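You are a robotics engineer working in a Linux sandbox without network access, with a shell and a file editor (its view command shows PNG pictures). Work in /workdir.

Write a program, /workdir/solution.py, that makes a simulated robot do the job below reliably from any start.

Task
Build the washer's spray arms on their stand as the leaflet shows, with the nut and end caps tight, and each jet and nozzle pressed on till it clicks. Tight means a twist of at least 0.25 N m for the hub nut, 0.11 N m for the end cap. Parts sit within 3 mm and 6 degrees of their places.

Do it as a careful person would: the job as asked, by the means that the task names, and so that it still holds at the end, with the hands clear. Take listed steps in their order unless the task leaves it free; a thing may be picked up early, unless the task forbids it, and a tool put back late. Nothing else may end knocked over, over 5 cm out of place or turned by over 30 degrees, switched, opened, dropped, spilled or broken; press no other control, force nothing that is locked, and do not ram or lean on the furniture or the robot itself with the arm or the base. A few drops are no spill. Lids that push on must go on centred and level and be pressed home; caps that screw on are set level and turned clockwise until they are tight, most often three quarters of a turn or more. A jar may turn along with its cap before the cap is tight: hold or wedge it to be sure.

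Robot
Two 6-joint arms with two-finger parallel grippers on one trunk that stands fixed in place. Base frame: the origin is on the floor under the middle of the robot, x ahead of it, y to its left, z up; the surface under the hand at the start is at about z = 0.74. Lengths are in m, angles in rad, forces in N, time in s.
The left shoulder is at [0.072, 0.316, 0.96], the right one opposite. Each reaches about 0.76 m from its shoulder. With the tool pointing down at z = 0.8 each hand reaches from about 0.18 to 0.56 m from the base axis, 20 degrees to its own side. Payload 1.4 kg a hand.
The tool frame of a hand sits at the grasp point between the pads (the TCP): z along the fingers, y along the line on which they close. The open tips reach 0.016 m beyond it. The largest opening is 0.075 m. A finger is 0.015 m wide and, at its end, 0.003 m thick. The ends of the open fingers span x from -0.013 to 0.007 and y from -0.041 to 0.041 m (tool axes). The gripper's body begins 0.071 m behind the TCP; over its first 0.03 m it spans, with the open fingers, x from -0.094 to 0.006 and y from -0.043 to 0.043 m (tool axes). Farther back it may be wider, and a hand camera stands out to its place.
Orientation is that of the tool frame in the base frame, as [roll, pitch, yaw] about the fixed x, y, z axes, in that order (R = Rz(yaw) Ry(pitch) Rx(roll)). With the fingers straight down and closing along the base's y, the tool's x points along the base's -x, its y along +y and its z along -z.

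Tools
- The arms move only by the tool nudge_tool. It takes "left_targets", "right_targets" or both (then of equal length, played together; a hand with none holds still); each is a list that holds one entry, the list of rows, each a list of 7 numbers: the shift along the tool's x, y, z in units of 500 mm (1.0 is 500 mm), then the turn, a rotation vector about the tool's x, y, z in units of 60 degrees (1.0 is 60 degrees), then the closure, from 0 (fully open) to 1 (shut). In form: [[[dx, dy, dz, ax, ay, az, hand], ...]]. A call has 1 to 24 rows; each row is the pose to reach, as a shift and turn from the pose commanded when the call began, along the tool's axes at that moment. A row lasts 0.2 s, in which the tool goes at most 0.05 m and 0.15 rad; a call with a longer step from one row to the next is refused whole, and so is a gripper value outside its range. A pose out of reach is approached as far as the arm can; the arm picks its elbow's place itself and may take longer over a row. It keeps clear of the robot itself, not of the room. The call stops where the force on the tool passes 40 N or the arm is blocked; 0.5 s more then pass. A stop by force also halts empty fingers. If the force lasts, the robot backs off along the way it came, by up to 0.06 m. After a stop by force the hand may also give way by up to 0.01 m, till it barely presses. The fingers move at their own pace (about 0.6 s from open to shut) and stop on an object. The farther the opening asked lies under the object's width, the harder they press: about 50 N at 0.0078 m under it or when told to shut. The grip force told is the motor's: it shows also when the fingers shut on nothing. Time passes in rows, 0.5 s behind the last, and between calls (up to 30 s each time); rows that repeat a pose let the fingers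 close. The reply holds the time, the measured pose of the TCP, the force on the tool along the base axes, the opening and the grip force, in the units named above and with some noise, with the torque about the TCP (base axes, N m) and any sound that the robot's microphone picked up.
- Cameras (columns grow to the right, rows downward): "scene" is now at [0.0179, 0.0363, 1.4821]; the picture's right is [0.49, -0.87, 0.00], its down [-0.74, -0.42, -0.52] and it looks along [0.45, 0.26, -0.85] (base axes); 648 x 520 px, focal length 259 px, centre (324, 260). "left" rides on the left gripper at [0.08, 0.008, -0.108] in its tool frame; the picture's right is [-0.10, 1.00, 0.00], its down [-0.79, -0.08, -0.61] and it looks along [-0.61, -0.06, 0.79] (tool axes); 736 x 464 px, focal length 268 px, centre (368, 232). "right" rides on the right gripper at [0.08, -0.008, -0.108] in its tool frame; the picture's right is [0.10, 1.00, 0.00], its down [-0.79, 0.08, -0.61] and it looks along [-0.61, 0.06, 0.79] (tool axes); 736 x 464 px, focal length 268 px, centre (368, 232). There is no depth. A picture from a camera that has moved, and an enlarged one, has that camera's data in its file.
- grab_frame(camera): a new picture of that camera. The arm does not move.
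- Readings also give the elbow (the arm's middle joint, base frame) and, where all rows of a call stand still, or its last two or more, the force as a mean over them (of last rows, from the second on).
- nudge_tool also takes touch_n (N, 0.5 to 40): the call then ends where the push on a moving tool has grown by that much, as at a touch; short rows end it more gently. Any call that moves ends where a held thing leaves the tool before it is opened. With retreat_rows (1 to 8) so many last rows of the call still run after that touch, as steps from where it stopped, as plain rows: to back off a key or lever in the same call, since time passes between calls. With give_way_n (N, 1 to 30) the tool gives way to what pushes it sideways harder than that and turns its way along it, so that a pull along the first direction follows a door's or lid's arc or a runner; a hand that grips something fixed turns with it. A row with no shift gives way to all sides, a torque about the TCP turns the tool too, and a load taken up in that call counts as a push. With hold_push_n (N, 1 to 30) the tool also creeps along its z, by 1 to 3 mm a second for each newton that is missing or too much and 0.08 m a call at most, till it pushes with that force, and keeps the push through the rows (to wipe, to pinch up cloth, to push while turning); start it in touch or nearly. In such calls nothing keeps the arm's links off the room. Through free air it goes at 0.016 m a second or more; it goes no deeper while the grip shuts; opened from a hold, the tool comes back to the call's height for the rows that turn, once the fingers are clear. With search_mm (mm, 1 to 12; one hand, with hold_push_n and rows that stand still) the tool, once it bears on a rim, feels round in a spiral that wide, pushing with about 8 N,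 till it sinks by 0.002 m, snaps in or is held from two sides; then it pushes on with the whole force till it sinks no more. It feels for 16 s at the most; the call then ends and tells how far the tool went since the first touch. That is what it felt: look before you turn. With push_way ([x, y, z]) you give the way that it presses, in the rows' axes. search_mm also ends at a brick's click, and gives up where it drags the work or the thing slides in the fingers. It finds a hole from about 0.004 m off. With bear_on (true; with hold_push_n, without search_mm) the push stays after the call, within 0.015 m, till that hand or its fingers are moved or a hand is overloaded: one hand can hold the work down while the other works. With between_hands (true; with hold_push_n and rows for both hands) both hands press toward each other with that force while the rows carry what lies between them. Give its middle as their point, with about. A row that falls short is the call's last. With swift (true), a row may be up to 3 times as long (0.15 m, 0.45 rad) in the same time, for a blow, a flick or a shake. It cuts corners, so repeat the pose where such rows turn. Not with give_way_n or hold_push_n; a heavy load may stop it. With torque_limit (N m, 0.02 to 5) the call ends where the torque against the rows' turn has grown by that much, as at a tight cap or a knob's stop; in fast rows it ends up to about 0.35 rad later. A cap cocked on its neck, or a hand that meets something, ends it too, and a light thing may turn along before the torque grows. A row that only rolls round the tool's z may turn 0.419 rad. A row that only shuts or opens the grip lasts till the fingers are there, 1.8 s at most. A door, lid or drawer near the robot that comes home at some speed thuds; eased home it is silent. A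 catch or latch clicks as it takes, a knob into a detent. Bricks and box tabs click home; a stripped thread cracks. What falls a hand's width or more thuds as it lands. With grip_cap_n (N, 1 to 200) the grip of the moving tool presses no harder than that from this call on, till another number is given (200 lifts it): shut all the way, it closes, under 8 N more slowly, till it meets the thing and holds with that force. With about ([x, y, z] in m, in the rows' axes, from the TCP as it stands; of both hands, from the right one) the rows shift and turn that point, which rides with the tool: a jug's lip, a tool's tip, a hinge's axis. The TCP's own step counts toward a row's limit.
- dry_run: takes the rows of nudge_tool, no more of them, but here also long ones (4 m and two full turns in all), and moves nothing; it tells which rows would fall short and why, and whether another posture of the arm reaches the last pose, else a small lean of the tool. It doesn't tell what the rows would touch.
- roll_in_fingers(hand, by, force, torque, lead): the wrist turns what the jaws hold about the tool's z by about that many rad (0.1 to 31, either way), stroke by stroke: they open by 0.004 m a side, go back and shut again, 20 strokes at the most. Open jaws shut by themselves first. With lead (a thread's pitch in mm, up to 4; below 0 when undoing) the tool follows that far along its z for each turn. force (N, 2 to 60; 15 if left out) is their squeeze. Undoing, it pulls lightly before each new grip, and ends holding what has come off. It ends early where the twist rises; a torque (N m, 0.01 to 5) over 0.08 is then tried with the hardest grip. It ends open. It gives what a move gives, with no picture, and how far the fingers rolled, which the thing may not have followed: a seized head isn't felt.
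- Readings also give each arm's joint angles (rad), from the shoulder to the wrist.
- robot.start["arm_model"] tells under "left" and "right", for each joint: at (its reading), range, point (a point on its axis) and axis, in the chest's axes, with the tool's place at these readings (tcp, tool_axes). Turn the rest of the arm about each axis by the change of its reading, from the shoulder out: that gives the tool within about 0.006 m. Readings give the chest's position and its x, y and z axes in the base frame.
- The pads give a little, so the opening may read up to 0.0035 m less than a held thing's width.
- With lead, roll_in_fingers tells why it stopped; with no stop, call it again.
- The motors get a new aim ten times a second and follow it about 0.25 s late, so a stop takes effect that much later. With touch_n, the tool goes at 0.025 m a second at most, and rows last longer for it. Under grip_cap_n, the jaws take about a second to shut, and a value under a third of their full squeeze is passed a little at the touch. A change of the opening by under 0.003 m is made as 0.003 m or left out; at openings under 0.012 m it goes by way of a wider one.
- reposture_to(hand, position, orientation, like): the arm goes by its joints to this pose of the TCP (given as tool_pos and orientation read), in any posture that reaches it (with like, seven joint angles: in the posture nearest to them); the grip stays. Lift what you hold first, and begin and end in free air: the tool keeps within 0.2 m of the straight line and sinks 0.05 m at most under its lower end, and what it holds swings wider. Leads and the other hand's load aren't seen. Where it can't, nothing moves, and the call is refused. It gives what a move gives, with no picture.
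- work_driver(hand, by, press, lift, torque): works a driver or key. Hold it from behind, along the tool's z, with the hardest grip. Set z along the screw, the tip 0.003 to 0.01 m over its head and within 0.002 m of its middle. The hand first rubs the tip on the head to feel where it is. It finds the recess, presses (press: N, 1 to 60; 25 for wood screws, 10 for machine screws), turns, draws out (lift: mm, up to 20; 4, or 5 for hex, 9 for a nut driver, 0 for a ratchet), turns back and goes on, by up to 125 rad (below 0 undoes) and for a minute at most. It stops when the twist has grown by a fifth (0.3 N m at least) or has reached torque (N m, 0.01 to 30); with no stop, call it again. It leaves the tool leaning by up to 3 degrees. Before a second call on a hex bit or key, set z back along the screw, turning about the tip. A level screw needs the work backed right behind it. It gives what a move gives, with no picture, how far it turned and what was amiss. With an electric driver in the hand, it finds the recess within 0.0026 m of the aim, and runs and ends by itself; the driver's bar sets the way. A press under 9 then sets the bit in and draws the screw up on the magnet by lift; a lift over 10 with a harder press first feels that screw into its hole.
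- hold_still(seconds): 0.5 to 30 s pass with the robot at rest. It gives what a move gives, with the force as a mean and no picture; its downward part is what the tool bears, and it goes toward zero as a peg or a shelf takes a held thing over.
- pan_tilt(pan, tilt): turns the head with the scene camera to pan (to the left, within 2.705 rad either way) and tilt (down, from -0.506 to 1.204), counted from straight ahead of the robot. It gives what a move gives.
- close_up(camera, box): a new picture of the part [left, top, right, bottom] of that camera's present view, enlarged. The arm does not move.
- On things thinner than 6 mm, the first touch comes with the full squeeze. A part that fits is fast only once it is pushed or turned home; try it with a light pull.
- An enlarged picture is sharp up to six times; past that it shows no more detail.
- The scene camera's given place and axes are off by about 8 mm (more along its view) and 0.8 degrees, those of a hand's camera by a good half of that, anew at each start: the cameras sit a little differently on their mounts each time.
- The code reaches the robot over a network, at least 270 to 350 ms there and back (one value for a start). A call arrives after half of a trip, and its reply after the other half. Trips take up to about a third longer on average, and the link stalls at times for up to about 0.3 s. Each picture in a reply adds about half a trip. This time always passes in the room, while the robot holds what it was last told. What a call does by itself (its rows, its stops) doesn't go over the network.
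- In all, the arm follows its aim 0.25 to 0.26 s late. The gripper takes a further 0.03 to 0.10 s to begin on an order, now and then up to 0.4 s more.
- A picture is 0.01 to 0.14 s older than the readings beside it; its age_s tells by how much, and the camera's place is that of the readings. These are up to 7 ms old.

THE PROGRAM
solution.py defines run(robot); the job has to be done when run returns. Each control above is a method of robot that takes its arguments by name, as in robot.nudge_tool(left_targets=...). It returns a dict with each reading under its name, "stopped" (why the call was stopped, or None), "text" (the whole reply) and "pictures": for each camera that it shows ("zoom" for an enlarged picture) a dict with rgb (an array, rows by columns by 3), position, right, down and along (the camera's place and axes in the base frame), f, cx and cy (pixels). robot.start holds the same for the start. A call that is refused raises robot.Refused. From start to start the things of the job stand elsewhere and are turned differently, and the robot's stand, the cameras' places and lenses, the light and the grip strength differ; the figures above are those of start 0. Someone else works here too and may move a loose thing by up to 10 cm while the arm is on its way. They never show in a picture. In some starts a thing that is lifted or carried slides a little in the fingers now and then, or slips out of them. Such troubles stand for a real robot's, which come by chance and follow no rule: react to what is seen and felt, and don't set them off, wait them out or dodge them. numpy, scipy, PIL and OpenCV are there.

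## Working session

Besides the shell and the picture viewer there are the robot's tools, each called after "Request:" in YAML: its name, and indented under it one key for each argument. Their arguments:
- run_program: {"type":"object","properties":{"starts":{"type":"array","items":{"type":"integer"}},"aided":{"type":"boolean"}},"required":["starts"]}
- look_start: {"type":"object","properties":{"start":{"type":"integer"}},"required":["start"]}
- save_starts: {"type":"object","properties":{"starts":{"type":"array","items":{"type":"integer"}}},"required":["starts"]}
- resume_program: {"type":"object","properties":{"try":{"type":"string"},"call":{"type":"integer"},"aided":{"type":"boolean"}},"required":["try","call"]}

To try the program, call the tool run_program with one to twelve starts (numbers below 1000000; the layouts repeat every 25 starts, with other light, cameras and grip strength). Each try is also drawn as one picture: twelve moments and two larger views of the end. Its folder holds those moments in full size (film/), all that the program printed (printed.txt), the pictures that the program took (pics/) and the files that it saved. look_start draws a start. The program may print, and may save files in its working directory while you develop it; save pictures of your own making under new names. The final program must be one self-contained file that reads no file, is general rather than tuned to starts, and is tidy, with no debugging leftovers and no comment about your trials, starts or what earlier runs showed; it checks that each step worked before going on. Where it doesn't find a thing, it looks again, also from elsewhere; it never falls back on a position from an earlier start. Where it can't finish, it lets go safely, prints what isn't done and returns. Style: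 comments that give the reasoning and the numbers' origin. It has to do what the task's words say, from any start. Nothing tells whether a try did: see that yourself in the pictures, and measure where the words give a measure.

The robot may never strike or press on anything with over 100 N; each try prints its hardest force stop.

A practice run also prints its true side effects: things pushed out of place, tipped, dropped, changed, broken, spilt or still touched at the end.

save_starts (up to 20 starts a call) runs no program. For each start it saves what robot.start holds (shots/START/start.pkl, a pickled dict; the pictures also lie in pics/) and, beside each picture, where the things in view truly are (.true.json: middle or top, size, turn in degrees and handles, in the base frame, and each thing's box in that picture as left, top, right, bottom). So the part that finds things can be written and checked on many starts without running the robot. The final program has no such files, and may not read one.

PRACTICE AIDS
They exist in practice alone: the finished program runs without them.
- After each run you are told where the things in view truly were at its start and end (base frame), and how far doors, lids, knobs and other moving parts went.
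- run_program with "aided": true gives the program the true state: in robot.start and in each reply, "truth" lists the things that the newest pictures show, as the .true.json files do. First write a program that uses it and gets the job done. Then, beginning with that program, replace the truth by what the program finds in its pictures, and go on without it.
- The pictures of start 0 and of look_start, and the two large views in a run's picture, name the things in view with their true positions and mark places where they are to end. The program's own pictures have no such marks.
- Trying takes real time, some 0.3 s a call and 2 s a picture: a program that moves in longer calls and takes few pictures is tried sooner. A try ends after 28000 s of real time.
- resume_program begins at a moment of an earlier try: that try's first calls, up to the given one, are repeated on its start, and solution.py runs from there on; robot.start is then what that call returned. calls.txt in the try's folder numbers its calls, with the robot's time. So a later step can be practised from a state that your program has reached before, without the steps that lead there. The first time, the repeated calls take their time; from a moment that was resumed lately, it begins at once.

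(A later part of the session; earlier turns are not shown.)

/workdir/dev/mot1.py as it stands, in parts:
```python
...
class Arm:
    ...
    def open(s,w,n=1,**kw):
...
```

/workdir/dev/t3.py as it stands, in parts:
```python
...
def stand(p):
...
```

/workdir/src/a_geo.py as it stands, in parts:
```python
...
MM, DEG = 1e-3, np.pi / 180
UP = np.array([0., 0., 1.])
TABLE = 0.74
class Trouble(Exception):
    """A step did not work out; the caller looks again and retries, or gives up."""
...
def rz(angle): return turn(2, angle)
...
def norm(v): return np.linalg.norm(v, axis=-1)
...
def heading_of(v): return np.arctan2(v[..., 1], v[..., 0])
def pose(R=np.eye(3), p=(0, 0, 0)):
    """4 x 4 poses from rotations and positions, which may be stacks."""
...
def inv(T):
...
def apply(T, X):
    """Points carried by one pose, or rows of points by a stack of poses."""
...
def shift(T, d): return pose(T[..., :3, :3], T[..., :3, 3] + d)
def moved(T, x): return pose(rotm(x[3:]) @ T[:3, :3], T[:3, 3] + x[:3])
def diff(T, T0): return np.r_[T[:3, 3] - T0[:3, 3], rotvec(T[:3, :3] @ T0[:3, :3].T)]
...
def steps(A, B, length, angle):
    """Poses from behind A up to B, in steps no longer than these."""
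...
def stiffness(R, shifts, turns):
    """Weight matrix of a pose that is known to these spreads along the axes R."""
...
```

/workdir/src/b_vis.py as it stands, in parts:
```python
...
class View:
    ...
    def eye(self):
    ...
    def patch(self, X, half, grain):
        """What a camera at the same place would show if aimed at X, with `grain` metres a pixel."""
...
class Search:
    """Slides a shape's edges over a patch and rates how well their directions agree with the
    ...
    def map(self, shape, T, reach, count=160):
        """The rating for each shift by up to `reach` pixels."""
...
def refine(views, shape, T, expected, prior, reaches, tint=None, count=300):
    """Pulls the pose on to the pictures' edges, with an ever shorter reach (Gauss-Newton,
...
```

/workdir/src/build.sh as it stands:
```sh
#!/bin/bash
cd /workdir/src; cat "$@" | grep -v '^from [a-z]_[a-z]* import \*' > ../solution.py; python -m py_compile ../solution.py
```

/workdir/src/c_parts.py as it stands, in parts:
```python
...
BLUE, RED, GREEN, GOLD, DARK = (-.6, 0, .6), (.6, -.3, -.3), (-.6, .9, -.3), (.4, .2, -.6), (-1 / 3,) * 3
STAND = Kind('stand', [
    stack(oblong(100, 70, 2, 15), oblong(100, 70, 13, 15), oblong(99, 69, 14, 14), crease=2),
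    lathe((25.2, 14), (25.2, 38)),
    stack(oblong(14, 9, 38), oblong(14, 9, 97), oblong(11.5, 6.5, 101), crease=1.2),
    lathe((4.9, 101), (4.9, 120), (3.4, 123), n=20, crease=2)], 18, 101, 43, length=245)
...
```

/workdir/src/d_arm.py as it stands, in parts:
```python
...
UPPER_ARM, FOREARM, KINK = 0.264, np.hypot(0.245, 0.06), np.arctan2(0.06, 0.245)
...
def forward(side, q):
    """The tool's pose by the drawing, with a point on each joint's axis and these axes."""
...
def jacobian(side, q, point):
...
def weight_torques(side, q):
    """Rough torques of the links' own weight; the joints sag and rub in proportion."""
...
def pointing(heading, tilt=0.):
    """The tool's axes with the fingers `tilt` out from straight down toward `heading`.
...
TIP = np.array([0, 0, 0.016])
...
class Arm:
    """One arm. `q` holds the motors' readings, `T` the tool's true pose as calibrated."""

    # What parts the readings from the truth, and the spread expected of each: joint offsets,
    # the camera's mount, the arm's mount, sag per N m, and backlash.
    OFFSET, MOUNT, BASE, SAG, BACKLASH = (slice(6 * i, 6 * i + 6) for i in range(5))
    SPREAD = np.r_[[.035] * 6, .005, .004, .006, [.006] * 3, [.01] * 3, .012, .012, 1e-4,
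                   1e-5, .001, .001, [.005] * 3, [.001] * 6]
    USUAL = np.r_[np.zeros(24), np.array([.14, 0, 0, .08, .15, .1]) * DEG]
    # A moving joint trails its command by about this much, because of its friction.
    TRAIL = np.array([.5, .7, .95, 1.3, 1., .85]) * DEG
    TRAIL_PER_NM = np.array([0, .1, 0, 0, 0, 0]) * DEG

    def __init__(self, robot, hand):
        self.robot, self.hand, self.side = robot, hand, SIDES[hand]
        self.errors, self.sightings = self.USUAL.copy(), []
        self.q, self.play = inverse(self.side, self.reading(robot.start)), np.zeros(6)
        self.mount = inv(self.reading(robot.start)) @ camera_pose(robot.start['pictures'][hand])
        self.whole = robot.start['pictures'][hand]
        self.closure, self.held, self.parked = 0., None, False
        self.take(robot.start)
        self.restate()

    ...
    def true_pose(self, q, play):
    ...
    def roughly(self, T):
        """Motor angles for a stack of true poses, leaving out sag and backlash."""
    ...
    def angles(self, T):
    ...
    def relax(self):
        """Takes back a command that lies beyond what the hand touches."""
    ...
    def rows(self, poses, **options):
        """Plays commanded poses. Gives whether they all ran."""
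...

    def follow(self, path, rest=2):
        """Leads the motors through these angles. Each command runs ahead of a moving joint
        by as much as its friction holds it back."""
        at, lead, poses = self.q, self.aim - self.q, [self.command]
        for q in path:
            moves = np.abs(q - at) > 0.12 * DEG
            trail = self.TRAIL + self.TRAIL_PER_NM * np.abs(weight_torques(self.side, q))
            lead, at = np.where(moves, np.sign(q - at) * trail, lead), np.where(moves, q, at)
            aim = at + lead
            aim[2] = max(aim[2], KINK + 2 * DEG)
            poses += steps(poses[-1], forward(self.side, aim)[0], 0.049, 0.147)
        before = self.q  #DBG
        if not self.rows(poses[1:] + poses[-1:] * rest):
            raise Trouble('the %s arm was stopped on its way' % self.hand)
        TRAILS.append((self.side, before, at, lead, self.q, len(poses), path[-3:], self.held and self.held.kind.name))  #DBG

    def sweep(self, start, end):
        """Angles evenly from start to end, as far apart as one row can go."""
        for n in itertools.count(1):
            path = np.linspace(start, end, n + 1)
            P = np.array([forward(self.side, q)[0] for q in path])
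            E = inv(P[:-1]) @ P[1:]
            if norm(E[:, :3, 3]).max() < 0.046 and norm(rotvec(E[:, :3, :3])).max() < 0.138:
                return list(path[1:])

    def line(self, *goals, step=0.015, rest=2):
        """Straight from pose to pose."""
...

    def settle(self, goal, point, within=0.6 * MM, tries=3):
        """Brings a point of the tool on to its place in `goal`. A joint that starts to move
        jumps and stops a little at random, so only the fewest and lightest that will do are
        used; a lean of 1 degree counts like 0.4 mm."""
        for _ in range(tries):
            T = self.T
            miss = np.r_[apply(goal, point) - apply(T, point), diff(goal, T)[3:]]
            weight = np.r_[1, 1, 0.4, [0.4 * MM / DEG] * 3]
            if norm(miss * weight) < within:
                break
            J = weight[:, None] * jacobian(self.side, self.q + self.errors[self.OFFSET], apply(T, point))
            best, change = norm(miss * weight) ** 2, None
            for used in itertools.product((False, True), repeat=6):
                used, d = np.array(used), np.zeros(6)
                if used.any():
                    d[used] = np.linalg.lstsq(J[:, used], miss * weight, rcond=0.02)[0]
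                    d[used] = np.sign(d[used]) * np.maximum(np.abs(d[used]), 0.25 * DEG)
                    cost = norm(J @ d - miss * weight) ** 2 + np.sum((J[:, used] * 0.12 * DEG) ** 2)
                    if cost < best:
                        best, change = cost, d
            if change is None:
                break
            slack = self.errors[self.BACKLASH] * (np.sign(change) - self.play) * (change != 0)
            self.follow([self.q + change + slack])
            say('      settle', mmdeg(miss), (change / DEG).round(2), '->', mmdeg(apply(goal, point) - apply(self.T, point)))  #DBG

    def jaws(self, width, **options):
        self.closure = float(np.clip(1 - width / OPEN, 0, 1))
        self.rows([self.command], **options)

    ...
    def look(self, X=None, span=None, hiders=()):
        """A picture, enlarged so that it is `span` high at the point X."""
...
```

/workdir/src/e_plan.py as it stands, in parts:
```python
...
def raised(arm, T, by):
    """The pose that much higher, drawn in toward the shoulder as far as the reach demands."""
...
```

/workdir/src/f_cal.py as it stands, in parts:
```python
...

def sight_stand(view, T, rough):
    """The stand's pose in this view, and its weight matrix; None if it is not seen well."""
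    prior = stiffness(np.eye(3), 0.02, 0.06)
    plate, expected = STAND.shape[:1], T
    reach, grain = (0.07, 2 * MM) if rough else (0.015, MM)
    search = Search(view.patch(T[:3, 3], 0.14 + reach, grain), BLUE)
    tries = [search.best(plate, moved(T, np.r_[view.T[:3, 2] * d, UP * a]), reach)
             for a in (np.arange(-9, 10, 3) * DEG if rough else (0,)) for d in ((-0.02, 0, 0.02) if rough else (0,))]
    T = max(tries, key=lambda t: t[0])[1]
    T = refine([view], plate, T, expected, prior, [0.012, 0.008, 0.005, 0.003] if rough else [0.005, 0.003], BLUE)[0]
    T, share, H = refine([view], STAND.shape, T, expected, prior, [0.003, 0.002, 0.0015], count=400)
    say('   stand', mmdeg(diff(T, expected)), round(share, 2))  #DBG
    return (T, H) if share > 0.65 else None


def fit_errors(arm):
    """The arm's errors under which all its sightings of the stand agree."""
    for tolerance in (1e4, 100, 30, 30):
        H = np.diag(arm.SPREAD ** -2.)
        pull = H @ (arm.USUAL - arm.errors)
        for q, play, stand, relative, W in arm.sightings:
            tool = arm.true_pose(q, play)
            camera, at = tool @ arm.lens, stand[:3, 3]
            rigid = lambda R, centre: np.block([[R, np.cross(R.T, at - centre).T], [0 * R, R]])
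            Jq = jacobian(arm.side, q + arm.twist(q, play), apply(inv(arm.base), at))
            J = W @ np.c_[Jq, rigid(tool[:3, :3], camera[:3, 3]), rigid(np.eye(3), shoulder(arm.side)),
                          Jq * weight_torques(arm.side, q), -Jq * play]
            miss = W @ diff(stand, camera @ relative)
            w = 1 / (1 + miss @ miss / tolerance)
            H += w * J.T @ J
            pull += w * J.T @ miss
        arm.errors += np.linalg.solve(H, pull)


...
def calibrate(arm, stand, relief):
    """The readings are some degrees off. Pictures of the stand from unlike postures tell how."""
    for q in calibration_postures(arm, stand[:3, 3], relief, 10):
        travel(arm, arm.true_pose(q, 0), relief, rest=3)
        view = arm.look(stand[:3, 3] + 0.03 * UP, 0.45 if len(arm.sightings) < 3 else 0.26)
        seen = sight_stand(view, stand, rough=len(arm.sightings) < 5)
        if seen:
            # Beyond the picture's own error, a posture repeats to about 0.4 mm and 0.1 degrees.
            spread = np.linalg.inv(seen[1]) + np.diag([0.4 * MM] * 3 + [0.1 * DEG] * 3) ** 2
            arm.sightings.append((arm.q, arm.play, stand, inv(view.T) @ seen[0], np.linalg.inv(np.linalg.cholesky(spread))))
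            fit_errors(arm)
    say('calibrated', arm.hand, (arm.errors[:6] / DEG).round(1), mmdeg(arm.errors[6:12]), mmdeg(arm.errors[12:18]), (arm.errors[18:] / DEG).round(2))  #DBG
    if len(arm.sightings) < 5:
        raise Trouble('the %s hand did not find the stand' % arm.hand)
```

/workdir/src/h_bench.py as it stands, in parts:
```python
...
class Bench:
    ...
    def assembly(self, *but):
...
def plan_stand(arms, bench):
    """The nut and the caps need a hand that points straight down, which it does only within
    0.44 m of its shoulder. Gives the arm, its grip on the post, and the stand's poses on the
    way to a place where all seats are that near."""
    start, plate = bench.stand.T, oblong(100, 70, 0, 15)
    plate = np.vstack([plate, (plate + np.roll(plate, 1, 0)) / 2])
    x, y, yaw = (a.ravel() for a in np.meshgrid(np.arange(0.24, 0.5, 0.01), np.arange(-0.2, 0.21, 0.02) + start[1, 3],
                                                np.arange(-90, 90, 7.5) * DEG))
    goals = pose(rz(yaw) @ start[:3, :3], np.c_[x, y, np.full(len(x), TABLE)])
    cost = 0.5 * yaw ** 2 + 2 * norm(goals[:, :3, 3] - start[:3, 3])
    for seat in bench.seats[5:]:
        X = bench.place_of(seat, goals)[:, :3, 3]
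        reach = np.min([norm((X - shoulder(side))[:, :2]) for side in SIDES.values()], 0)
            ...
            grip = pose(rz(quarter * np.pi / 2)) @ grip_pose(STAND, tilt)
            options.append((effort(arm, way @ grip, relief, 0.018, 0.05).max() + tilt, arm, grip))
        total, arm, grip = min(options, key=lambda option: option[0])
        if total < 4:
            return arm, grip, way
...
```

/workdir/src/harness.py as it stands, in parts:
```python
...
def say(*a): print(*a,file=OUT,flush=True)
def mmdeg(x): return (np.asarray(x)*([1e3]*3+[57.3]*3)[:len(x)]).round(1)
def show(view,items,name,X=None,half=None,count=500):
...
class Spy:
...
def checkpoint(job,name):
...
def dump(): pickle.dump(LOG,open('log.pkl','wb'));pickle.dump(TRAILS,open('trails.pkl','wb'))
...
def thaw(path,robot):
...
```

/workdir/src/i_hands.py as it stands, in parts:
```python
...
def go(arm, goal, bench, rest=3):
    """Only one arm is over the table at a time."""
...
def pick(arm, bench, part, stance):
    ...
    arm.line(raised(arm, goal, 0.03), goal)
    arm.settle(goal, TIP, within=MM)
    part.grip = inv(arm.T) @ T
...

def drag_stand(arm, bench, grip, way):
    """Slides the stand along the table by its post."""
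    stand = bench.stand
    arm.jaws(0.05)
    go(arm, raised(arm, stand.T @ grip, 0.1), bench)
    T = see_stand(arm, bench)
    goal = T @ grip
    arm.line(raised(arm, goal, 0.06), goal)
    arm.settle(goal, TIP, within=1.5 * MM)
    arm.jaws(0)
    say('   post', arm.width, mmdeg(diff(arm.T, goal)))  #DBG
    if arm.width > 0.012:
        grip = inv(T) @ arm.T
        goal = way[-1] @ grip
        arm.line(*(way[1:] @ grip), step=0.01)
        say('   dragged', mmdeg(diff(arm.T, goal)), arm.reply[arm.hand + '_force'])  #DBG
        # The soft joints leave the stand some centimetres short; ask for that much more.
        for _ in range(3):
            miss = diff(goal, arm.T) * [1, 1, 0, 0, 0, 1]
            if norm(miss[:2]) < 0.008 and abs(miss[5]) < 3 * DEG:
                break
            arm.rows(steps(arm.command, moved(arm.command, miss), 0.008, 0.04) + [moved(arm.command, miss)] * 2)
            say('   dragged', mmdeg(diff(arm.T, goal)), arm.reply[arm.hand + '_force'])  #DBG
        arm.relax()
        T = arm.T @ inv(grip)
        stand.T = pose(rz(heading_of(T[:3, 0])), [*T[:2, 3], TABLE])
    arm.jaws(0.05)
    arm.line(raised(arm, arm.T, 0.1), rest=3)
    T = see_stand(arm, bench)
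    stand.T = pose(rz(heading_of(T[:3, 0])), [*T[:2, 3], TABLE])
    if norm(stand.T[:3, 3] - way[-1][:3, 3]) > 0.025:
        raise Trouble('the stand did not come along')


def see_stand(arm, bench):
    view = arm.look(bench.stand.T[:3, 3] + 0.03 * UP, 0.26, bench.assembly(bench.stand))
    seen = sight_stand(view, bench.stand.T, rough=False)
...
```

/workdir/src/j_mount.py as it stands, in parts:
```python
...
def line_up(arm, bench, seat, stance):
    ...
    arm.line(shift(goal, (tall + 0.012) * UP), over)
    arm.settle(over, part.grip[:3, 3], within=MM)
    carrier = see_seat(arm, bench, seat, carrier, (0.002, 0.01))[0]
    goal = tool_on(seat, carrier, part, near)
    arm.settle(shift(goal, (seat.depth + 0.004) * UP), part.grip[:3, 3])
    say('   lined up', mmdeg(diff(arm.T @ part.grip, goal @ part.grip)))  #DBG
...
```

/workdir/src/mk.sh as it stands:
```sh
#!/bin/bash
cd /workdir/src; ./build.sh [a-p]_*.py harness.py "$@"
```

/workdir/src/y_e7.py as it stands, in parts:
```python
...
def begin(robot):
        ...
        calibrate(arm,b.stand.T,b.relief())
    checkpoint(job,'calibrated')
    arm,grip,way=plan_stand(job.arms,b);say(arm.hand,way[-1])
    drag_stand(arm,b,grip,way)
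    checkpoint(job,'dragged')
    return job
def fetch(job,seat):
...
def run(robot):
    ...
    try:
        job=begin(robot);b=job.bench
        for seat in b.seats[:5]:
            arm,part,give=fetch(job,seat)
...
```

View /workdir/pics/a.png

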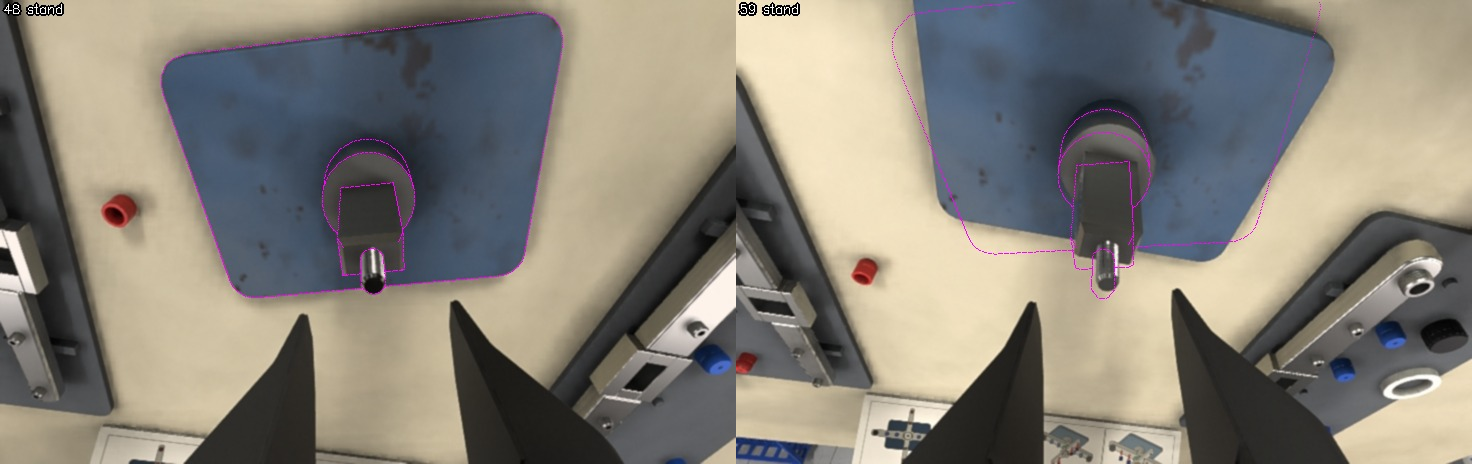

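```bash
cd /workdir/src; cat > t6.py <<'E'
from dbg import *
from d_arm import *
for d in sys.argv[1:]:
  for side,before,at,lead,q,n,path,held in pickle.load(open(glob.glob('/workdir/runs/%s*/trails.pkl'%d)[0],'rb')):
    print(side,n,'mv',((at-before)/DEG).round(1),'lag',((at+lead-q)/DEG).round(2),'res',((q-at)/DEG).round(2),'tq',weight_torques(side,q)[1:5].round(1))
E
python t6.py 009 | sed 's/  */ /g'; grep -n "grip_width\|finger_force" /dev/null; python - <<'E'
import pickle,numpy as np
np.set_printoptions(precision=3,suppress=True,linewidth=200)
for n,name,kw,r in pickle.load(open('/workdir/runs/009_start1/log.pkl','rb'))[47:]:
    if 'left_force' in r: print(n,name,r['left_tool_pos'],r['left_orientation'],r['left_force'],r['left_torque'],r['left_grip_width'],r['left_finger_force'])
E
```

```text
1 19 mv [ 96.5 -39.4 -8.1 -16.8 1. 27.4] lag [ 1.14 -0.28 -0.7 -1.68 1.47 1.05] res [-0.64 -0.42 -0.25 0.38 -0.47 -0.2 ] tq [-0.1 3.8 1.4 0. ]
-1 16 mv [ 70. 7.8 2.8 -38.9 -7.1 25. ] lag [-0.38 1.72 0.05 -0.84 -1.38 0.34] res [ 0.88 -0.28 0.9 -0.46 0.38 0.51] tq [7.3 5.4 0.7 0. ]
-1 14 mv [-21.4 -15. 29.3 -25.9 -27.6 47.9] lag [-0.35 -1.29 1.14 -1.55 -1.11 0.72] res [-0.15 0.07 -0.19 0.25 0.11 0.13] tq [5.2 5.4 0.9 0.2]
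-1 10 mv [ 42.7 21.1 -24.5 6.2 53. 15. ] lag [-0.27 1.25 -1.43 1.31 1.22 0.68] res [ 0.77 0.27 0.48 -0.01 -0.22 0.17] tq [ 8.2 5.4 0.9 -0.1]
-1 12 mv [-24. 16.2 -40.9 40.4 -16.7 38. ] lag [-0.39 1.54 -1.33 1.08 -1.39 0.72] res [-0.11 0.16 0.38 0.22 0.39 0.13] tq [10. 5.1 0.5 0. ]
-1 11 mv [ 2.8 -58.9 91.4 -53.6 -1. 1.3] lag [ 0.36 -1.09 0.95 -1.51 -0.5 0.45] res [ 0.14 0.17 0. 0.21 -0.5 0.4 ] tq [2.2 5.3 1. 0. ]
-1 22 mv [ 7.2 7.2 -8.4 -5.9 12.5 -122.5] lag [ 0.45 0.61 -1.18 -1.25 1.3 -1.11] res [ 0.05 0.43 0.23 -0.05 -0.3 0.26] tq [ 3.4 5.4 1.1 -0.1]
-1 16 mv [ -6.7 0.1 -4.3 17. -17.9 -80.1] lag [-0.52 0.58 -1.21 1.44 -1.25 -1.02] res [ 0.02 0.45 0.26 -0.14 0.25 0.17] tq [3.3 5.3 0.8 0. ]
-1 9 mv [ 10.5 22.2 -42.5 47.2 6.1 27.2] lag [ 0.39 1.29 -1.49 1.38 1.01 0.77] res [ 0.11 0.01 0.54 -0.08 -0.01 0.08] tq [ 6. 4.8 0.1 -0.1]
-1 11 mv [ -5.3 43.9 -52. -8. -3.9 -15.2] lag [-0.5 1.03 0.24 -2.01 -1.29 -1.02] res [ 0. 0.83 -1.19 0.71 0.29 0.17] tq [11.7 5.2 0.6 -0. ]
-1 16 mv [-16.9 7. -12.9 7.8 6.8 67.7] lag [-0.06 1.39 -0.46 0.72 1.13 0.97] res [-0.44 0.52 -0.49 0.58 -0.13 -0.12] tq [12.1 5. 0.5 -0.1]
-1 28 mv [-98. -88.9 46. -3.6 -5.6 23.6] lag [-1.06 -0.11 1.19 0.08 -1.69 0.49] res [ 0.56 -0.59 -0.24 -1.38 0.69 0.36] tq [-0.1 3.9 1.4 -0. ]
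1 20 mv [-93. 32.8 30.3 -18.6 6. -4.4] lag [ 0.1 0.94 1.07 -1.8 0.86 -0.45] res [-0.6 0.33 -0.12 0.5 0.14 -0.4 ] tq [ 5.8 5.2 0.5 -0.1]
1 8 mv [ 8.1 40.8 -49.6 16.9 -3.6 21.6] lag [ 0.06 1.46 -2.11 1.77 -1.02 0.42] res [ 0.44 0.31 1.16 -0.47 0.02 0.43] tq [10.8 5. 0.3 -0. ]
1 19 mv [-18.9 -8.7 0.6 -0.4 1. 79.7] lag [-0.34 -2.25 1.04 -1.45 0.69 0.68] res [-0.16 0.55 -0.09 0.15 0.31 0.17] tq [10.1 5.1 0.5 -0. ]
1 11 mv [-10.7 -46. 64. -6. -4.3 -30.3] lag [-0.55 -0.98 0.87 -1.33 -0.78 -0.62] res [ 0.05 -0.08 0.08 0.03 -0.22 -0.23] tq [3.5 4.8 0.2 0. ]
1 11 mv [ 6.7 -4.9 29. -65.6 4.9 26.1] lag [ 0.4 -1.18 0.8 -1.65 0.58 0.48] res [0.1 0.17 0.15 0.35 0.42 0.37] tq [ 3.1 5.1 1.1 -0. ]
1 21 mv [ 39.2 -20.2 -0.2 22.2 10.3 -92.4] lag [ 0.56 -0.5 -1.22 1.44 1.13 -0.45] res [-0.06 -0.31 0.27 -0.14 -0.13 -0.4 ] tq [ 1.1 5.7 1.1 -0.1]
1 13 mv [-13.9 54.7 -43.2 -5.4 14.6 -68.7] lag [-0.34 1.02 -0.93 -1.85 1.17 -0.9 ] res [-0.16 0.49 -0.02 0.55 -0.17 0.05] tq [ 8.1 5.2 0.9 -0.2]
1 11 mv [-16.1 -19.1 -6.8 52.6 -30.6 -30.3] lag [-0.49 -1.28 -0.59 0.96 -0.66 -0.66] res [-0.01 0.06 -0.36 0.34 -0.34 -0.19] tq [ 5.3 5. 0.3 -0. ]
1 11 mv [ 4.3 50.3 -57.2 -1.9 1. 7.9] lag [ 0.76 0.94 -0.32 -1.1 0.86 0.87] res [-0.26 0.93 -0.63 -0.2 0.14 -0.02] tq [11.7 5.2 0.6 -0. ]
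1 13 mv [-21.2 -72.9 102.7 -53.1 -15.5 0.8] lag [-0.51 -0.61 0.82 -2. -0.94 0.72] res [ 0.01 -0.36 0.13 0.7 -0.06 0.13] tq [2.7 5.5 1.1 0.1]
1 13 mv [ 17.2 73.2 -100.5 66.9 12.1 45.2] lag [ 0.3 1.47 -0.95 1.15 0.83 0.75] res [ 0.2 0.36 -0. 0.15 0.17 0.1 ] tq [11.3 4.8 0.1 0. ]
1 8 mv [ -0.8 1.7 19.1 -21.2 -0.3 -0.3] lag [-0.55 2.18 -0.26 -0.97 -0.94 -0.46] res [ 0.05 -0.35 1.21 -0.33 -0.06 -0.39] tq [11.3 4.6 0.1 0. ]
1 2 mv [ 0. 0. -0.7 0. 0. 0. ] lag [-0.55 2.01 -1.66 -0.94 -0.78 -0.51] res [ 0.01 0.18 0.71 -0.04 -0.16 0.05] tq [11.3 4.6 0.1 0. ]
1 2 mv [ 0. 0. -0.8 0. 0.5 0.5] lag [-0.54 1.92 -1.59 -0.92 0.68 0.56] res [-0.01 0.08 0.64 -0.02 0.32 0.29] tq [11.3 4.6 0.1 0. ]
1 2 mv [ 0. 0. -0.7 0. -0.6 -0.4] lag [-0.47 1.92 -1.68 -0.89 -1.1 -0.76] res [-0.07 0.01 0.73 -0.03 0.1 -0.09] tq [11.3 4.6 0.1 0. ]
1 17 mv [ -4.7 -19.9 35.9 -16. -0.1 -4.8] lag [-0.3 -2.6 2.69 8.78 6.32 -5.33] res [ -0.2 1.01 -1.74 -10.08 -7.32 4.48] tq [9.3 4.4 0.4 0.1]
1 8 mv [ 0.4 -9.5 -11.5 21. 0. 0.3] lag [ 0.51 -1.86 -0.67 1.02 0.73 0.68] res [-0.01 0.42 -0.28 0.28 0.07 0.17] tq [7.5 4.9 0.3 0.1]
49 nudge_tool [0.449, 0.0421, 0.8024] [3.135, 0.115, -2.895] [-0.9, 1.1, 2.4] [0.03, 0.14, -0.09] 0.0499 0.1
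50 nudge_tool [0.4489, 0.0428, 0.8009] [3.131, 0.115, -2.896] [-8.9, 5.9, 1.0] [-0.03, 0.11, -0.05] 0.0499 0.1
51 nudge_tool [0.4481, 0.0408, 0.8012] [-3.142, 0.106, -2.909] [-9.9, 7.1, 0.0] [0.12, 0.02, 0.05] 0.0499 0.1
52 nudge_tool [0.4486, 0.0412, 0.8009] [3.136, 0.112, -2.902] [-9.0, 6.8, 0.7] [-0.09, 0.05, -0.12] 0.0499 0.3
53 nudge_tool [0.451, 0.0387, 0.8011] [-3.14, 0.117, -2.899] [-8.6, 6.8, 1.6] [-0.68, -0.41, 0.03] 0.0278 52.3
54 nudge_tool [0.4078, 0.0474, 0.8029] [-3.089, 0.339, -2.945] [18.9, -9.9, -5.3] [1.72, 0.87, -0.75] 0.0294 52.0
55 nudge_tool [0.3478, 0.0558, 0.8035] [-3.075, 0.306, -2.874] [15.5, -10.4, -6.0] [1.86, 0.76, -0.65] 0.0328 51.5
56 nudge_tool [0.3521, 0.0566, 0.8027] [-3.082, 0.328, -2.894] [3.4, -2.5, -2.4] [1.36, 0.81, -0.19] 0.0328 51.9
57 nudge_tool [0.3516, 0.0558, 0.8024] [-3.077, 0.325, -2.885] [0.3, 0.0, -0.9] [0.04, -0.14, -0.04] 0.0497 0.1
58 nudge_tool [0.3528, 0.0586, 0.9013] [-3.084, 0.321, -2.887] [-1.1, -1.4, -4.7] [-0.06, -0.15, 0.07] 0.0497 0.0
```

```bash
cd /workdir/src; ls ../runs/009_start1/ck; sed -n 43,47p ../runs/009_start1/calls.txt; cat > y_e8.py <<'E'
from j_mount import *
class Job: pass
def run(robot):
    robot=Spy(robot)
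    try:
        job=thaw('/workdir/runs/009_start1/ck/0045.pkl',robot);b=job.bench;arm=job.arms[0]
        for X,h,t in(((.30,.2,.86),0,0),((.45,.0,.90),-.6,20),((.42,.15,.90),1.0,5)):
            G=pose(pointing(h,t*DEG),X)
            go(arm,shift(G,.03*UP),b)
            e=lambda g:diff(arm.T,g)
            for hs in([20,15,10,6,3,1.5,0],[20,14,8,4,0]):
                off=np.zeros(6);say('place',X,hs)
                def dip(hs,off):
                    path=[arm.roughly(shift(G,z*MM*UP))+off for z in [25,25,25]+hs]
                    arm.follow(path,2);return path[-1]-off
                for k in range(4):
                    q=dip(hs,off);say('  dip',mmdeg(diff(arm.T,arm.true_pose(q,arm.play))),((arm.q-q)/DEG).round(2))
                    if k>0: off=off+q-arm.q
                base=arm.aim-arm.roughly(G)
                for z in(-3,-6,-9):
                    q=arm.roughly(shift(G,z*MM*UP));arm.rows([forward(arm.side,q+base)[0]]*2);say('  on',z,mmdeg(diff(arm.T,arm.true_pose(q,arm.play))),((arm.q-q)/DEG).round(2))
                for z in(-4,-8):
                    q=dip(hs+list(range(-2,z-1,-2)),off);say('  through',z,mmdeg(diff(arm.T,arm.true_pose(q,arm.play))),((arm.q-q)/DEG).round(2))
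        for j in(1,2,3,4):
            for s in(1,-1):
                q0=arm.q.copy();a=arm.aim.copy();a[j]=q0[j]+s*.6*DEG;r=[]
                for k in range(9):
                    a=a.copy();a[j]+=s*.2*DEG;arm.rows([forward(arm.side,a)[0]]);r.append((round((a[j]-q0[j])/DEG,2),round((arm.q[j]-q0[j])/DEG,2)))
                say('joint',j+1,s,r)
    except Exception: say(traceback.format_exc());print(traceback.format_exc())
    finally: dump()
E
./mk.sh x_truth.py y_e8.py
```

```text
0045.pkl
43 101.9 s close_up
44 106.0 s nudge_tool
45 106.3 s close_up
46 109.0 s nudge_tool
47 112.9 s nudge_tool
```

Request:
resume_program:
  try: "009_start1"
  call: 45
  aided: true

```text
start 1: the program ran to its end; ended at 340 s after 129 calls; force stops 0; side effects: none; picture: runs/010_start1/film.png
truly, at the start (base frame, m): arm stand middle [0.458, 0.048, 0.802], turned 108.0 degrees; bearing ring middle [0.542, 0.449, 0.752], turned -14.0 degrees; wash arm middle [0.545, 0.29, 0.772], turned 0.0 degrees; arm spacer middle [0.718, -0.311, 0.757], turned 24.0 degrees; rinse arm middle [0.545, -0.17, 0.768], turned 0.0 degrees; thrust washer middle [0.505, -0.3, 0.76], turned -90.0 degrees; hub nut middle [0.38, -0.277, 0.758], turned 39.0 degrees; end cap middle [0.41, 0.42, 0.757], turned -90.0 degrees; end cap middle [0.46, 0.4, 0.757], turned -141.0 degrees; wash jet middle [0.333, 0.431, 0.749], turned 56.0 degrees; wash jet middle [0.47, 0.355, 0.757], turned -90.0 degrees; wash jet middle [0.674, 0.444, 0.757], turned -60.0 degrees; rinse nozzle middle [0.458, -0.324, 0.757], turned -103.0 degrees; rinse nozzle middle [0.507, -0.097, 0.749], turned 66.0 degrees; rinse nozzle middle [0.51, -0.238, 0.757], turned -84.0 degrees; rinse nozzle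 middle [0.673, -0.251, 0.757], turned -102.0 degrees
truly, at the end (base frame, m): arm stand middle [0.458, 0.048, 0.802], turned 108.0 degrees; bearing ring middle [0.542, 0.449, 0.752], turned -14.0 degrees; wash arm middle [0.545, 0.29, 0.772], turned 0.0 degrees; arm spacer middle [0.718, -0.311, 0.757], turned 24.0 degrees; rinse arm middle [0.545, -0.17, 0.768], turned 0.0 degrees; thrust washer middle [0.505, -0.3, 0.76], turned -90.0 degrees; hub nut middle [0.38, -0.277, 0.758], turned 39.0 degrees; end cap middle [0.41, 0.42, 0.757], turned -90.0 degrees; end cap middle [0.46, 0.4, 0.757], turned -141.0 degrees; wash jet middle [0.333, 0.431, 0.749], turned 56.0 degrees; wash jet middle [0.47, 0.355, 0.757], turned -90.0 degrees; wash jet middle [0.53, 0.355, 0.757], turned -90.0 degrees; rinse nozzle middle [0.458, -0.324, 0.757], turned -103.0 degrees; rinse nozzle middle [0.507, -0.097, 0.749], turned 66.0 degrees; rinse nozzle middle [0.51, -0.238, 0.757], turned -84.0 degrees; rinse nozzle middle [0.673, -0.251, 0.757], turned -102.0 degrees
```

```bash
cd /workdir/runs; d=$(ls -d * | tail -1); echo $d; cat $d/out.txt
```

```text
010_start1
place (0.3, 0.2, 0.86) [20, 15, 10, 6, 3, 1.5, 0]
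  dip [-1.2  0.6 -1.2  0.4  0.3  0. ] [-0.09  0.27  0.05  0.13 -0.2  -0.1 ]
  dip [-0.8  0.9 -1.  -0.1  0.5 -0.2] [ 0.22  0.29 -0.02  0.15  0.22  0.38]
  dip [ 0.2  0.1  0.2  0.4 -0.3  0.5] [-0.16 -0.19  0.11 -0.1  -0.48 -0.69]
  dip [-0.7  0.1 -0.9 -0.5  0.2 -0.3] [ 0.21 -0.03  0.29 -0.28  0.51  0.49]
  on -3 [-0.9 -0.  -0.1 -0.5  0.2 -0.3] [ 0.18 -0.14  0.23 -0.1   0.51  0.46]
  on -6 [-0.5 -0.1 -0.5 -0.5  0.3 -0.3] [ 0.21  0.07  0.09 -0.07  0.54  0.49]
  on -9 [-0.1 -0.1 -0.8 -0.5  0.3 -0.3] [ 0.24  0.18  0.03 -0.12  0.54  0.52]
  through -4 [ 0.  -0.6 -0.3  0.6 -0.3  0.1] [-0.44 -0.01  0.03 -0.09 -0.62 -0.57]
  through -8 [ 0.7 -0.4  0.8  0.   0.2 -0.4] [-0.05  0.27 -0.51  0.42  0.03  0.34]
place (0.3, 0.2, 0.86) [20, 14, 8, 4, 0]
  dip [-1.4 -0.5 -1.4 -0.   0.3  0.5] [-0.04  0.11  0.27 -0.15  0.14 -0.56]
  dip [-0.3  0.5 -1.2  0.3  0.3 -0.1] [-0.04  0.38 -0.1   0.09 -0.16  0.06]
  dip [-1.2 -0.9  0.7 -0.3  0.2  0.3] [ 0.02 -0.16  0.05  0.19  0.4  -0.28]
  dip [ 0.8  2.5 -0.   0.4 -0.5 -0.4] [ 0.15 -0.3   0.29 -0.29 -0.53  0.54]
  on -3 [ 0.9  2.8 -0.7  0.5 -0.2 -0.4] [ 0.2   0.05  0.08 -0.13 -0.56  0.59]
  on -6 [ 0.7  2.7 -0.7  0.5 -0.2 -0.4] [ 0.17  0.03  0.11 -0.14 -0.56  0.56]
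  on -9 [ 0.8  3.  -1.4  0.5 -0.2 -0.4] [ 0.23  0.09  0.22 -0.31 -0.56  0.62]
  through -4 [-1.8 -2.7 -1.6 -0.2  0.6  0.5] [-0.33  0.47 -0.07  0.1   0.4  -0.85]
  through -8 [-0.  -1.1 -0.6 -0.4  0.4 -0.1] [ 0.08  0.36 -0.22  0.09  0.51  0.19]
place (0.45, 0.0, 0.9) [20, 15, 10, 6, 3, 1.5, 0]
  dip [ 0.3  0.3 -2.  -0.   0.5  0.4] [ 0.15  0.45 -0.37  0.28  0.22 -0.34]
  dip [ 0.2  0.3  3.5  0.3 -0.5 -0.4] [-0.13 -0.27 -0.32  0.41 -0.41  0.41]
  dip [-0.9  0.5 -8.7  0.1  1.3  0.8] [ 0.22  1.08 -0.03  0.01  0.53 -0.77]
  dip [-0.   0.4  3.3  0.1 -0.7 -0.6] [-0.11 -0.67  0.46 -0.27 -0.28  0.59]
  on -3 [ 0.1  0.1  5.4 -0.  -0.7 -0.6] [-0.11 -0.76  0.16  0.01 -0.22  0.6 ]
  on -6 [ 0.2 -0.1  5.8 -0.  -0.7 -0.6] [-0.11 -0.72 -0.    0.13 -0.23  0.59]
  on -9 [ 0.1 -0.1  6.2 -0.1 -0.8 -0.8] [-0.11 -0.9   0.23 -0.05 -0.16  0.76]
  through -4 [-0.1 -0.3 -1.4 -0.3  0.7  0.7] [ 0.2   0.46 -0.54  0.44  0.49 -0.67]
  through -8 [-0.2 -0.9  1.3 -0.  -0.3 -0.1] [-0.16 -0.24  0.17 -0.21 -0.17  0.02]
place (0.45, 0.0, 0.9) [20, 14, 8, 4, 0]
  dip [-0.3  2.  -4.5  0.4  0.7 -0. ] [ 0.2   0.59 -0.1   0.3   0.19  0.18]
  dip [-0.6 -0.3  0.   0.2 -0.   0.1] [-0.13  0.06 -0.14  0.2  -0.24 -0.18]
  dip [ 1.3  0.8  1.9 -0.2 -0.  -0.2] [ 0.24 -0.09 -0.23  0.14  0.32  0.39]
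  dip [-1.2  0.2 -4.5  0.6  0.3  0.4] [-0.19  0.55 -0.    0.12 -0.47 -0.5 ]
  on -3 [-1.2  0.  -3.7  0.6  0.3  0.4] [-0.21  0.49 -0.1   0.22 -0.48 -0.52]
  on -6 [-2.2  0.8 -5.6  0.7  0.4  0.4] [-0.21  0.39  0.49 -0.11 -0.45 -0.47]
  on -9 [-1.3 -0.  -3.9  0.6  0.2  0.4] [-0.22  0.43  0.05  0.07 -0.48 -0.53]
  through -4 [ 0.2  0.7  2.3 -0.2  0.2 -0.5] [ 0.19 -0.07 -0.4   0.51  0.47  0.6 ]
  through -8 [ 1.  -1.   9.4 -1.2 -0.4 -0.1] [ 0.24 -1.04 -0.18  0.13  0.73  0.12]
place (0.42, 0.15, 0.9) [20, 15, 10, 6, 3, 1.5, 0]
  dip [-1.5 -1.3  0.2 -0.1  0.4 -0.5] [-0.17  0.14 -0.22  0.39  0.21  0.29]
  dip [-0.6  2.4 -1.7  0.4  0.4  0.5] [ 0.19  0.21  0.07  0.26 -0.27 -0.28]
  dip [-1.1 -2.6 -0.4 -0.5  0.2 -0.9] [-0.21  0.07  0.04 -0.17  0.51  0.68]
  dip [ 2.5  1.7  1.7  0.4 -0.4  0.8] [ 0.17 -0.01 -0.45  0.26 -0.48 -0.67]
  on -3 [ 1.8  2.1  1.5  0.4 -0.3  0.9] [ 0.18 -0.07 -0.3   0.29 -0.51 -0.67]
  on -6 [ 2.   2.1  0.9  0.4 -0.4  0.8] [ 0.2  -0.1  -0.12  0.02 -0.48 -0.65]
  on -9 [ 2.1  2.   0.7  0.4 -0.3  0.9] [ 0.18  0.02 -0.26  0.15 -0.51 -0.68]
  through -4 [-3.1 -3.2 -0.  -0.4  0.1 -0.8] [-0.43 -0.32  0.53 -0.25  0.44  0.36]
  through -8 [-1.2  0.6 -0.7  0.1  0.2 -0.7] [-0.01  0.03  0.12  0.03 -0.04  0.7 ]
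place (0.42, 0.15, 0.9) [20, 14, 8, 4, 0]
  dip [-0.8  0.5 -0.7  0.2  0.5  0.4] [ 0.02  0.34 -0.34  0.61 -0.06 -0.35]
  dip [-1.3  1.1 -1.3  0.1  0.2 -0.2] [ 0.06 -0.1   0.45 -0.18 -0.04  0.25]
  dip [-1.8 -1.2 -2.2  0.3  0.7  0.2] [-0.27  0.47 -0.19  0.46 -0.04 -0.48]
  dip [ 1.  -0.2  1.6 -0.4 -0.2 -0.5] [ 0.14 -0.14 -0.13 -0.14  0.32  0.62]
  on -3 [ 1.1  0.5  2.7 -0.5 -0.4 -0.4] [ 0.27 -0.39 -0.01 -0.18  0.37  0.65]
  on -6 [ 2.1  0.2  1.6 -0.5 -0.3 -0.3] [ 0.28 -0.06 -0.24 -0.21  0.35  0.54]
  on -9 [ 2.3 -0.1  2.2 -0.5 -0.3 -0.3] [ 0.25 -0.03 -0.43 -0.05  0.35  0.51]
  through -4 [ 0.6  0.1  0.6  0.2 -0.6  0.6] [-0.12 -0.46  0.49 -0.49 -0.41 -0.76]
  through -8 [ 2.4  0.7  1.  -0.1 -0.1  0.5] [ 0.23  0.24 -0.58  0.24  0.03 -0.23]
joint 2 1 [(0.8, -0.05), (1.0, -0.07), (1.2, -0.01), (1.4, 0.04), (1.6, 0.05), (1.8, 0.45), (2.0, 0.67), (2.2, 0.67), (2.4, 1.23)]
joint 2 -1 [(-0.8, -0.08), (-1.0, -0.07), (-1.2, -0.09), (-1.4, -0.16), (-1.6, -0.12), (-1.8, -0.15), (-2.0, -0.16), (-2.2, -0.28), (-2.4, -0.29)]
joint 3 1 [(0.8, 0.03), (1.0, 0.44), (1.2, 0.94), (1.4, 1.07), (1.6, 1.16), (1.8, 1.21), (2.0, 1.36), (2.2, 1.37), (2.4, 1.64)]
joint 3 -1 [(-0.8, -0.05), (-1.0, -0.53), (-1.2, -0.52), (-1.4, -0.56), (-1.6, -0.69), (-1.8, -0.81), (-2.0, -0.9), (-2.2, -0.99), (-2.4, -1.45)]
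joint 4 1 [(0.8, 0.15), (1.0, 0.22), (1.2, 0.1), (1.4, 0.19), (1.6, 0.18), (1.8, 0.9), (2.0, 0.89), (2.2, 0.98), (2.4, 0.84)]
joint 4 -1 [(-0.8, -0.12), (-1.0, -0.08), (-1.2, -0.19), (-1.4, -0.16), (-1.6, -0.14), (-1.8, -0.63), (-2.0, -0.73), (-2.2, -0.67), (-2.4, -1.02)]
joint 5 1 [(0.8, 0.01), (1.0, 0.05), (1.2, 0.23), (1.4, 0.34), (1.6, 0.59), (1.8, 0.82), (2.0, 1.17), (2.2, 1.22), (2.4, 1.47)]
joint 5 -1 [(-0.8, -0.22), (-1.0, -0.22), (-1.2, -0.33), (-1.4, -0.33), (-1.6, -0.43), (-1.8, -1.16), (-2.0, -1.27), (-2.2, -1.33), (-2.4, -1.32)]
```

```bash
cd /workdir/src && python - <<'E'
s=open('d_arm.py').read()
i=s.index("    # A moving joint trails");j=s.index("    def __init__(self, robot, hand):")
s=s[:i]+"""    # A moving joint trails its command by about this much, because of its friction, and
    # comes to rest at random within about SCATTER of that.
    TRAIL = np.array([.45, .7, 1.05, 1.35, .95, .7]) * DEG
    TRAIL_PER_NM = np.array([0, .09, 0, 0, 0, 0]) * DEG
    SCATTER = np.array([.12, .35, .3, .4, .2, .2]) * DEG

"""+s[j:]
s=s.replace("""        self.errors, self.sightings = self.USUAL.copy(), []
""","""        self.errors, self.sightings, self.friction = self.USUAL.copy(), [], np.ones(6)
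""")
i=s.index("    def follow(self");j=s.index("    def sweep(self")
s=s[:i]+'''    def trail(self, q):
        return self.friction * (self.TRAIL + self.TRAIL_PER_NM * np.abs(weight_torques(self.side, q)))

    def follow(self, path, rest=2):
        """Leads the motors through these angles. Each command runs ahead of a moving joint by
        as much as friction holds it back; on a short way, by as much as it does already."""
        start, lag = self.q, self.aim - self.q
        at, lead, poses = start, lag, [self.command]
        for q in path:
            moves, way, trail = np.abs(q - at) > 0.12 * DEG, np.sign(q - at), self.trail(q)
            taut = (np.abs(q - start) < 2 * DEG) & (way * lag > 0.7 * trail)
            lead, at = np.where(moves, np.where(taut, lag, way * trail), lead), np.where(moves, q, at)
            aim = at + lead
            aim[2] = max(aim[2], KINK + 2 * DEG)
            poses += steps(poses[-1], forward(self.side, aim)[0], 0.049, 0.147)
        if not self.rows(poses[1:] + poses[-1:] * rest):
            raise Trouble('the %s arm was stopped on its way' % self.hand)
        TRAILS.append((self.side, start, at, lead, self.q, len(poses), path[-3:], self.held and self.held.kind.name))  #DBG
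        # Friction differs from arm to arm; each long move tells a little more of it.
        felt = np.clip(np.sign(lead) * (self.aim - self.q) / self.trail(at), 0.5, 1.5)
        self.friction *= np.where(np.abs(at - start) > 3 * DEG, felt, 1) ** 0.08

    def strain(self, goal):
        """A short move under load: the command stays as far ahead as the load has made it."""
        command = forward(self.side, self.angles(goal) + self.aim - self.q)[0]
        if not self.rows(steps(self.command, command, 0.012, 0.06) + [command]):
            raise Trouble('the %s arm was stopped under its load' % self.hand)

'''+s[j:]
i=s.index("    def settle(self");j=s.index("    def jaws(self")
s=s[:i]+'''    def settle(self, goal, point, within, free_spin=False, tries=4):
        """Brings a point of the tool over its place in `goal`. A joint that starts to move jumps
        and stops a little at random, so only the fewest and finest that will do are used.
        A lean of 1 degree counts like 0.35 mm; a round part may spin almost freely."""
        weight = np.r_[1, 1, 0.3, np.array([0.35, 0.35, 0.06 if free_spin else 0.6]) * MM / DEG]
        for _ in range(tries):
            T = self.T
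            miss = weight * np.r_[apply(goal, point) - apply(T, point), diff(goal, T)[3:]]
            if norm(miss) < within:
                break
            J = weight[:, None] * jacobian(self.side, self.q + self.errors[self.OFFSET], apply(T, point))
            best, change = 0.8 * norm(miss) ** 2, None
            for used in map(np.array, itertools.product((False, True), repeat=6)):
                d = np.zeros(6)
                if used.any():
                    d[used] = np.linalg.lstsq(J[:, used], miss, rcond=0.01)[0]
                    d = np.sign(d) * np.maximum(np.abs(d), 1.1 * self.SCATTER)
                    cost = norm(J @ d - miss) ** 2 + np.sum((J * self.SCATTER)[:, used] ** 2)
                    if cost < best:
                        best, change = cost, d
            if change is None:
                break
            slack = self.errors[self.BACKLASH] * (np.sign(change) - self.play) * (change != 0)
            self.follow([self.q + change + slack])
            say('      settle', mmdeg(miss / weight), (change / DEG).round(2), '->', mmdeg(apply(goal, point) - apply(self.T, point)))  #DBG

'''+s[j:]
open('d_arm.py','w').write(s)

s=open('f_cal.py').read()
i=s.index("def sight_stand");j=s.index("def fit_errors")
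s=s[:i]+'''def sight_stand(view, T, reach, swing):
    """The stand's pose in this view, if it is within `reach` and the angle `swing` of T, and the
    weight matrix of that pose; None if it is not seen well."""
    plate, grain = STAND.shape[:1], 2 * MM if reach > 0.02 else MM
    search = Search(view.patch(T[:3, 3], 0.14 + reach, grain), BLUE)
    turns = np.arange(-(swing // (3 * DEG)), swing / (3 * DEG)) * 3 * DEG
    tries = [search.best(plate, moved(T, np.r_[view.T[:3, 2] * d, UP * a]), reach)
             for a in turns for d in ((-0.02, 0, 0.02) if reach > 0.04 else (0,))]
    T0 = T  #DBG
    T = expected = max(tries, key=lambda t: t[0])[1]
    prior = stiffness(np.eye(3), 0.02, 0.06)
    T = refine([view], plate, T, expected, prior, grain * np.array([6, 4, 2.5, 1.5]), BLUE)[0]
    T, share, H = refine([view], STAND.shape, T, expected, prior, [0.003, 0.002, 0.0015], count=400)
    say('   stand', mmdeg(diff(T, T0)), round(share, 2))  #DBG
    return (T, H) if share > 0.65 else None


'''+s[j:]
s=s.replace("seen = sight_stand(view, stand, rough=len(arm.sightings) < 5)","seen = sight_stand(view, stand, *((0.07, 10 * DEG) if len(arm.sightings) < 5 else (0.02, DEG)))")
open('f_cal.py','w').write(s)

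s=open('i_hands.py').read()
i=s.index("def drag_stand")
s=s[:i]+'''def drag_stand(arm, bench, grip, way):
    """Slides the stand along the table by its post."""
    arm.jaws(0.05)
    go(arm, raised(arm, bench.stand.T @ grip, 0.1), bench)
    T = see_stand(arm, bench)
    goal = T @ grip
    arm.line(raised(arm, goal, 0.06), goal)
    arm.settle(goal, TIP, 2 * MM)
    arm.jaws(0)
    say('   post', arm.width, mmdeg(diff(arm.T, goal)))  #DBG
    if arm.width > 0.012:
        grip = inv(T) @ arm.T
        # The first steps only bend the soft joints, till they pull with the 20 N that it takes.
        path = steps(T, shift(way[-1], (T[2, 3] - TABLE) * UP), 0.02, 0.07)
        for P in path[:1] + path + path[-1:]:
            arm.strain(P @ grip)
            say('   dragged', mmdeg(diff(arm.T, P @ grip)), arm.reply[arm.hand + '_force'], arm.width)  #DBG
        arm.relax()
        bench.stand.T = level(arm.T @ inv(grip))
    arm.jaws(0.05)
    arm.line(raised(arm, arm.T, 0.1), rest=3)
    bench.stand.T = level(see_stand(arm, bench))


def level(T):
    return pose(rz(heading_of(T[:3, 0])), [*T[:2, 3], TABLE])


def see_stand(arm, bench):
    view = arm.look(bench.stand.T[:3, 3] + 0.03 * UP, 0.26, bench.assembly(bench.stand))
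    seen = sight_stand(view, bench.stand.T, 0.025, 31 * DEG)
    show(view, [(STAND.shape, seen[0] if seen else bench.stand.T)], 'stand', count=1500)  #DBG
    if not seen:
        raise Trouble('the stand is not where it was')
    return seen[0]
'''
s=s.replace("arm.settle(goal, TIP, within=MM)","arm.settle(goal, TIP, 1.3 * MM, kind.round and abs(part.T[2, 2]) > 0.9)")
open('i_hands.py','w').write(s)

s=open('j_mount.py').read()
s=s.replace("arm.settle(over, part.grip[:3, 3], within=MM)","arm.settle(over, part.grip[:3, 3], 1.5 * MM, part.kind.round)")
s=s.replace("(seat.depth + 0.004) * UP), part.grip[:3, 3])","(seat.depth + 0.004) * UP), part.grip[:3, 3], 0.7 * MM, part.kind.round)")
open('j_mount.py','w').write(s)

s=open('h_bench.py').read()
s=s.replace("""    cost = 0.5 * yaw ** 2 + 2 * norm(goals[:, :3, 3] - start[:3, 3])
""","""    # The fingers can turn the stand only while it slides, by about 3 rad a metre.
    length = norm(goals[:, :3, 3] - start[:3, 3])
    cost = np.where(np.abs(yaw) < 3 * length, 2 * yaw ** 2 + 2 * length, np.inf)
""")
s=s.replace("np.arange(-90, 90, 7.5) * DEG))","np.arange(-40, 41, 5) * DEG))")
s=s.replace("""0.018, 0.05).max() + tilt, arm, grip))""","""0.018, 0.05).max() + tilt + quarter % 2, arm, grip))""")
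s=s.replace("if total < 4:","if total < 5:")
open('h_bench.py','w').write(s)

s=open('y_e7.py').read()
s=s.replace("""    checkpoint(job,'calibrated')
""","""    checkpoint(job,'calibrated')
    return job
def drag(job):
    b=job.bench
""").replace("""        job=begin(robot);b=job.bench
""","""        job=thaw('/workdir/runs/009_start1/ck/0045.pkl',robot);b=job.bench
        for a in job.arms: a.friction=np.ones(6)
        drag(job)
""")
open('y_e7.py','w').write(s)
E
python t4.py 0 4 5 10 14 17 18; ./mk.sh x_truth.py y_e7.py
```

```text
0 left 15 [0.37  0.206] -86 [-194.  -40.  -20.] [] 1.2
4 left 15 [0.35 0.11] 42 [-187.   -0.   15.] [] 1.1
5 left 15 [0.36  0.144] -159 [-180.   20.   30.] [] 1.2
10 left 0 [0.35  0.186] 38 [-113.   40.   20.] [] 1.0
14 left 5 [0.35 0.14] 20 [-118.   40.   20.] [] 0.9
17 left 15 [0.35  0.146] -138 [-192.   -0.   20.] [] 1.1
18 left 0 [0.34  0.065] 50 [-203.  -20.   -5.] [] 0.9
```

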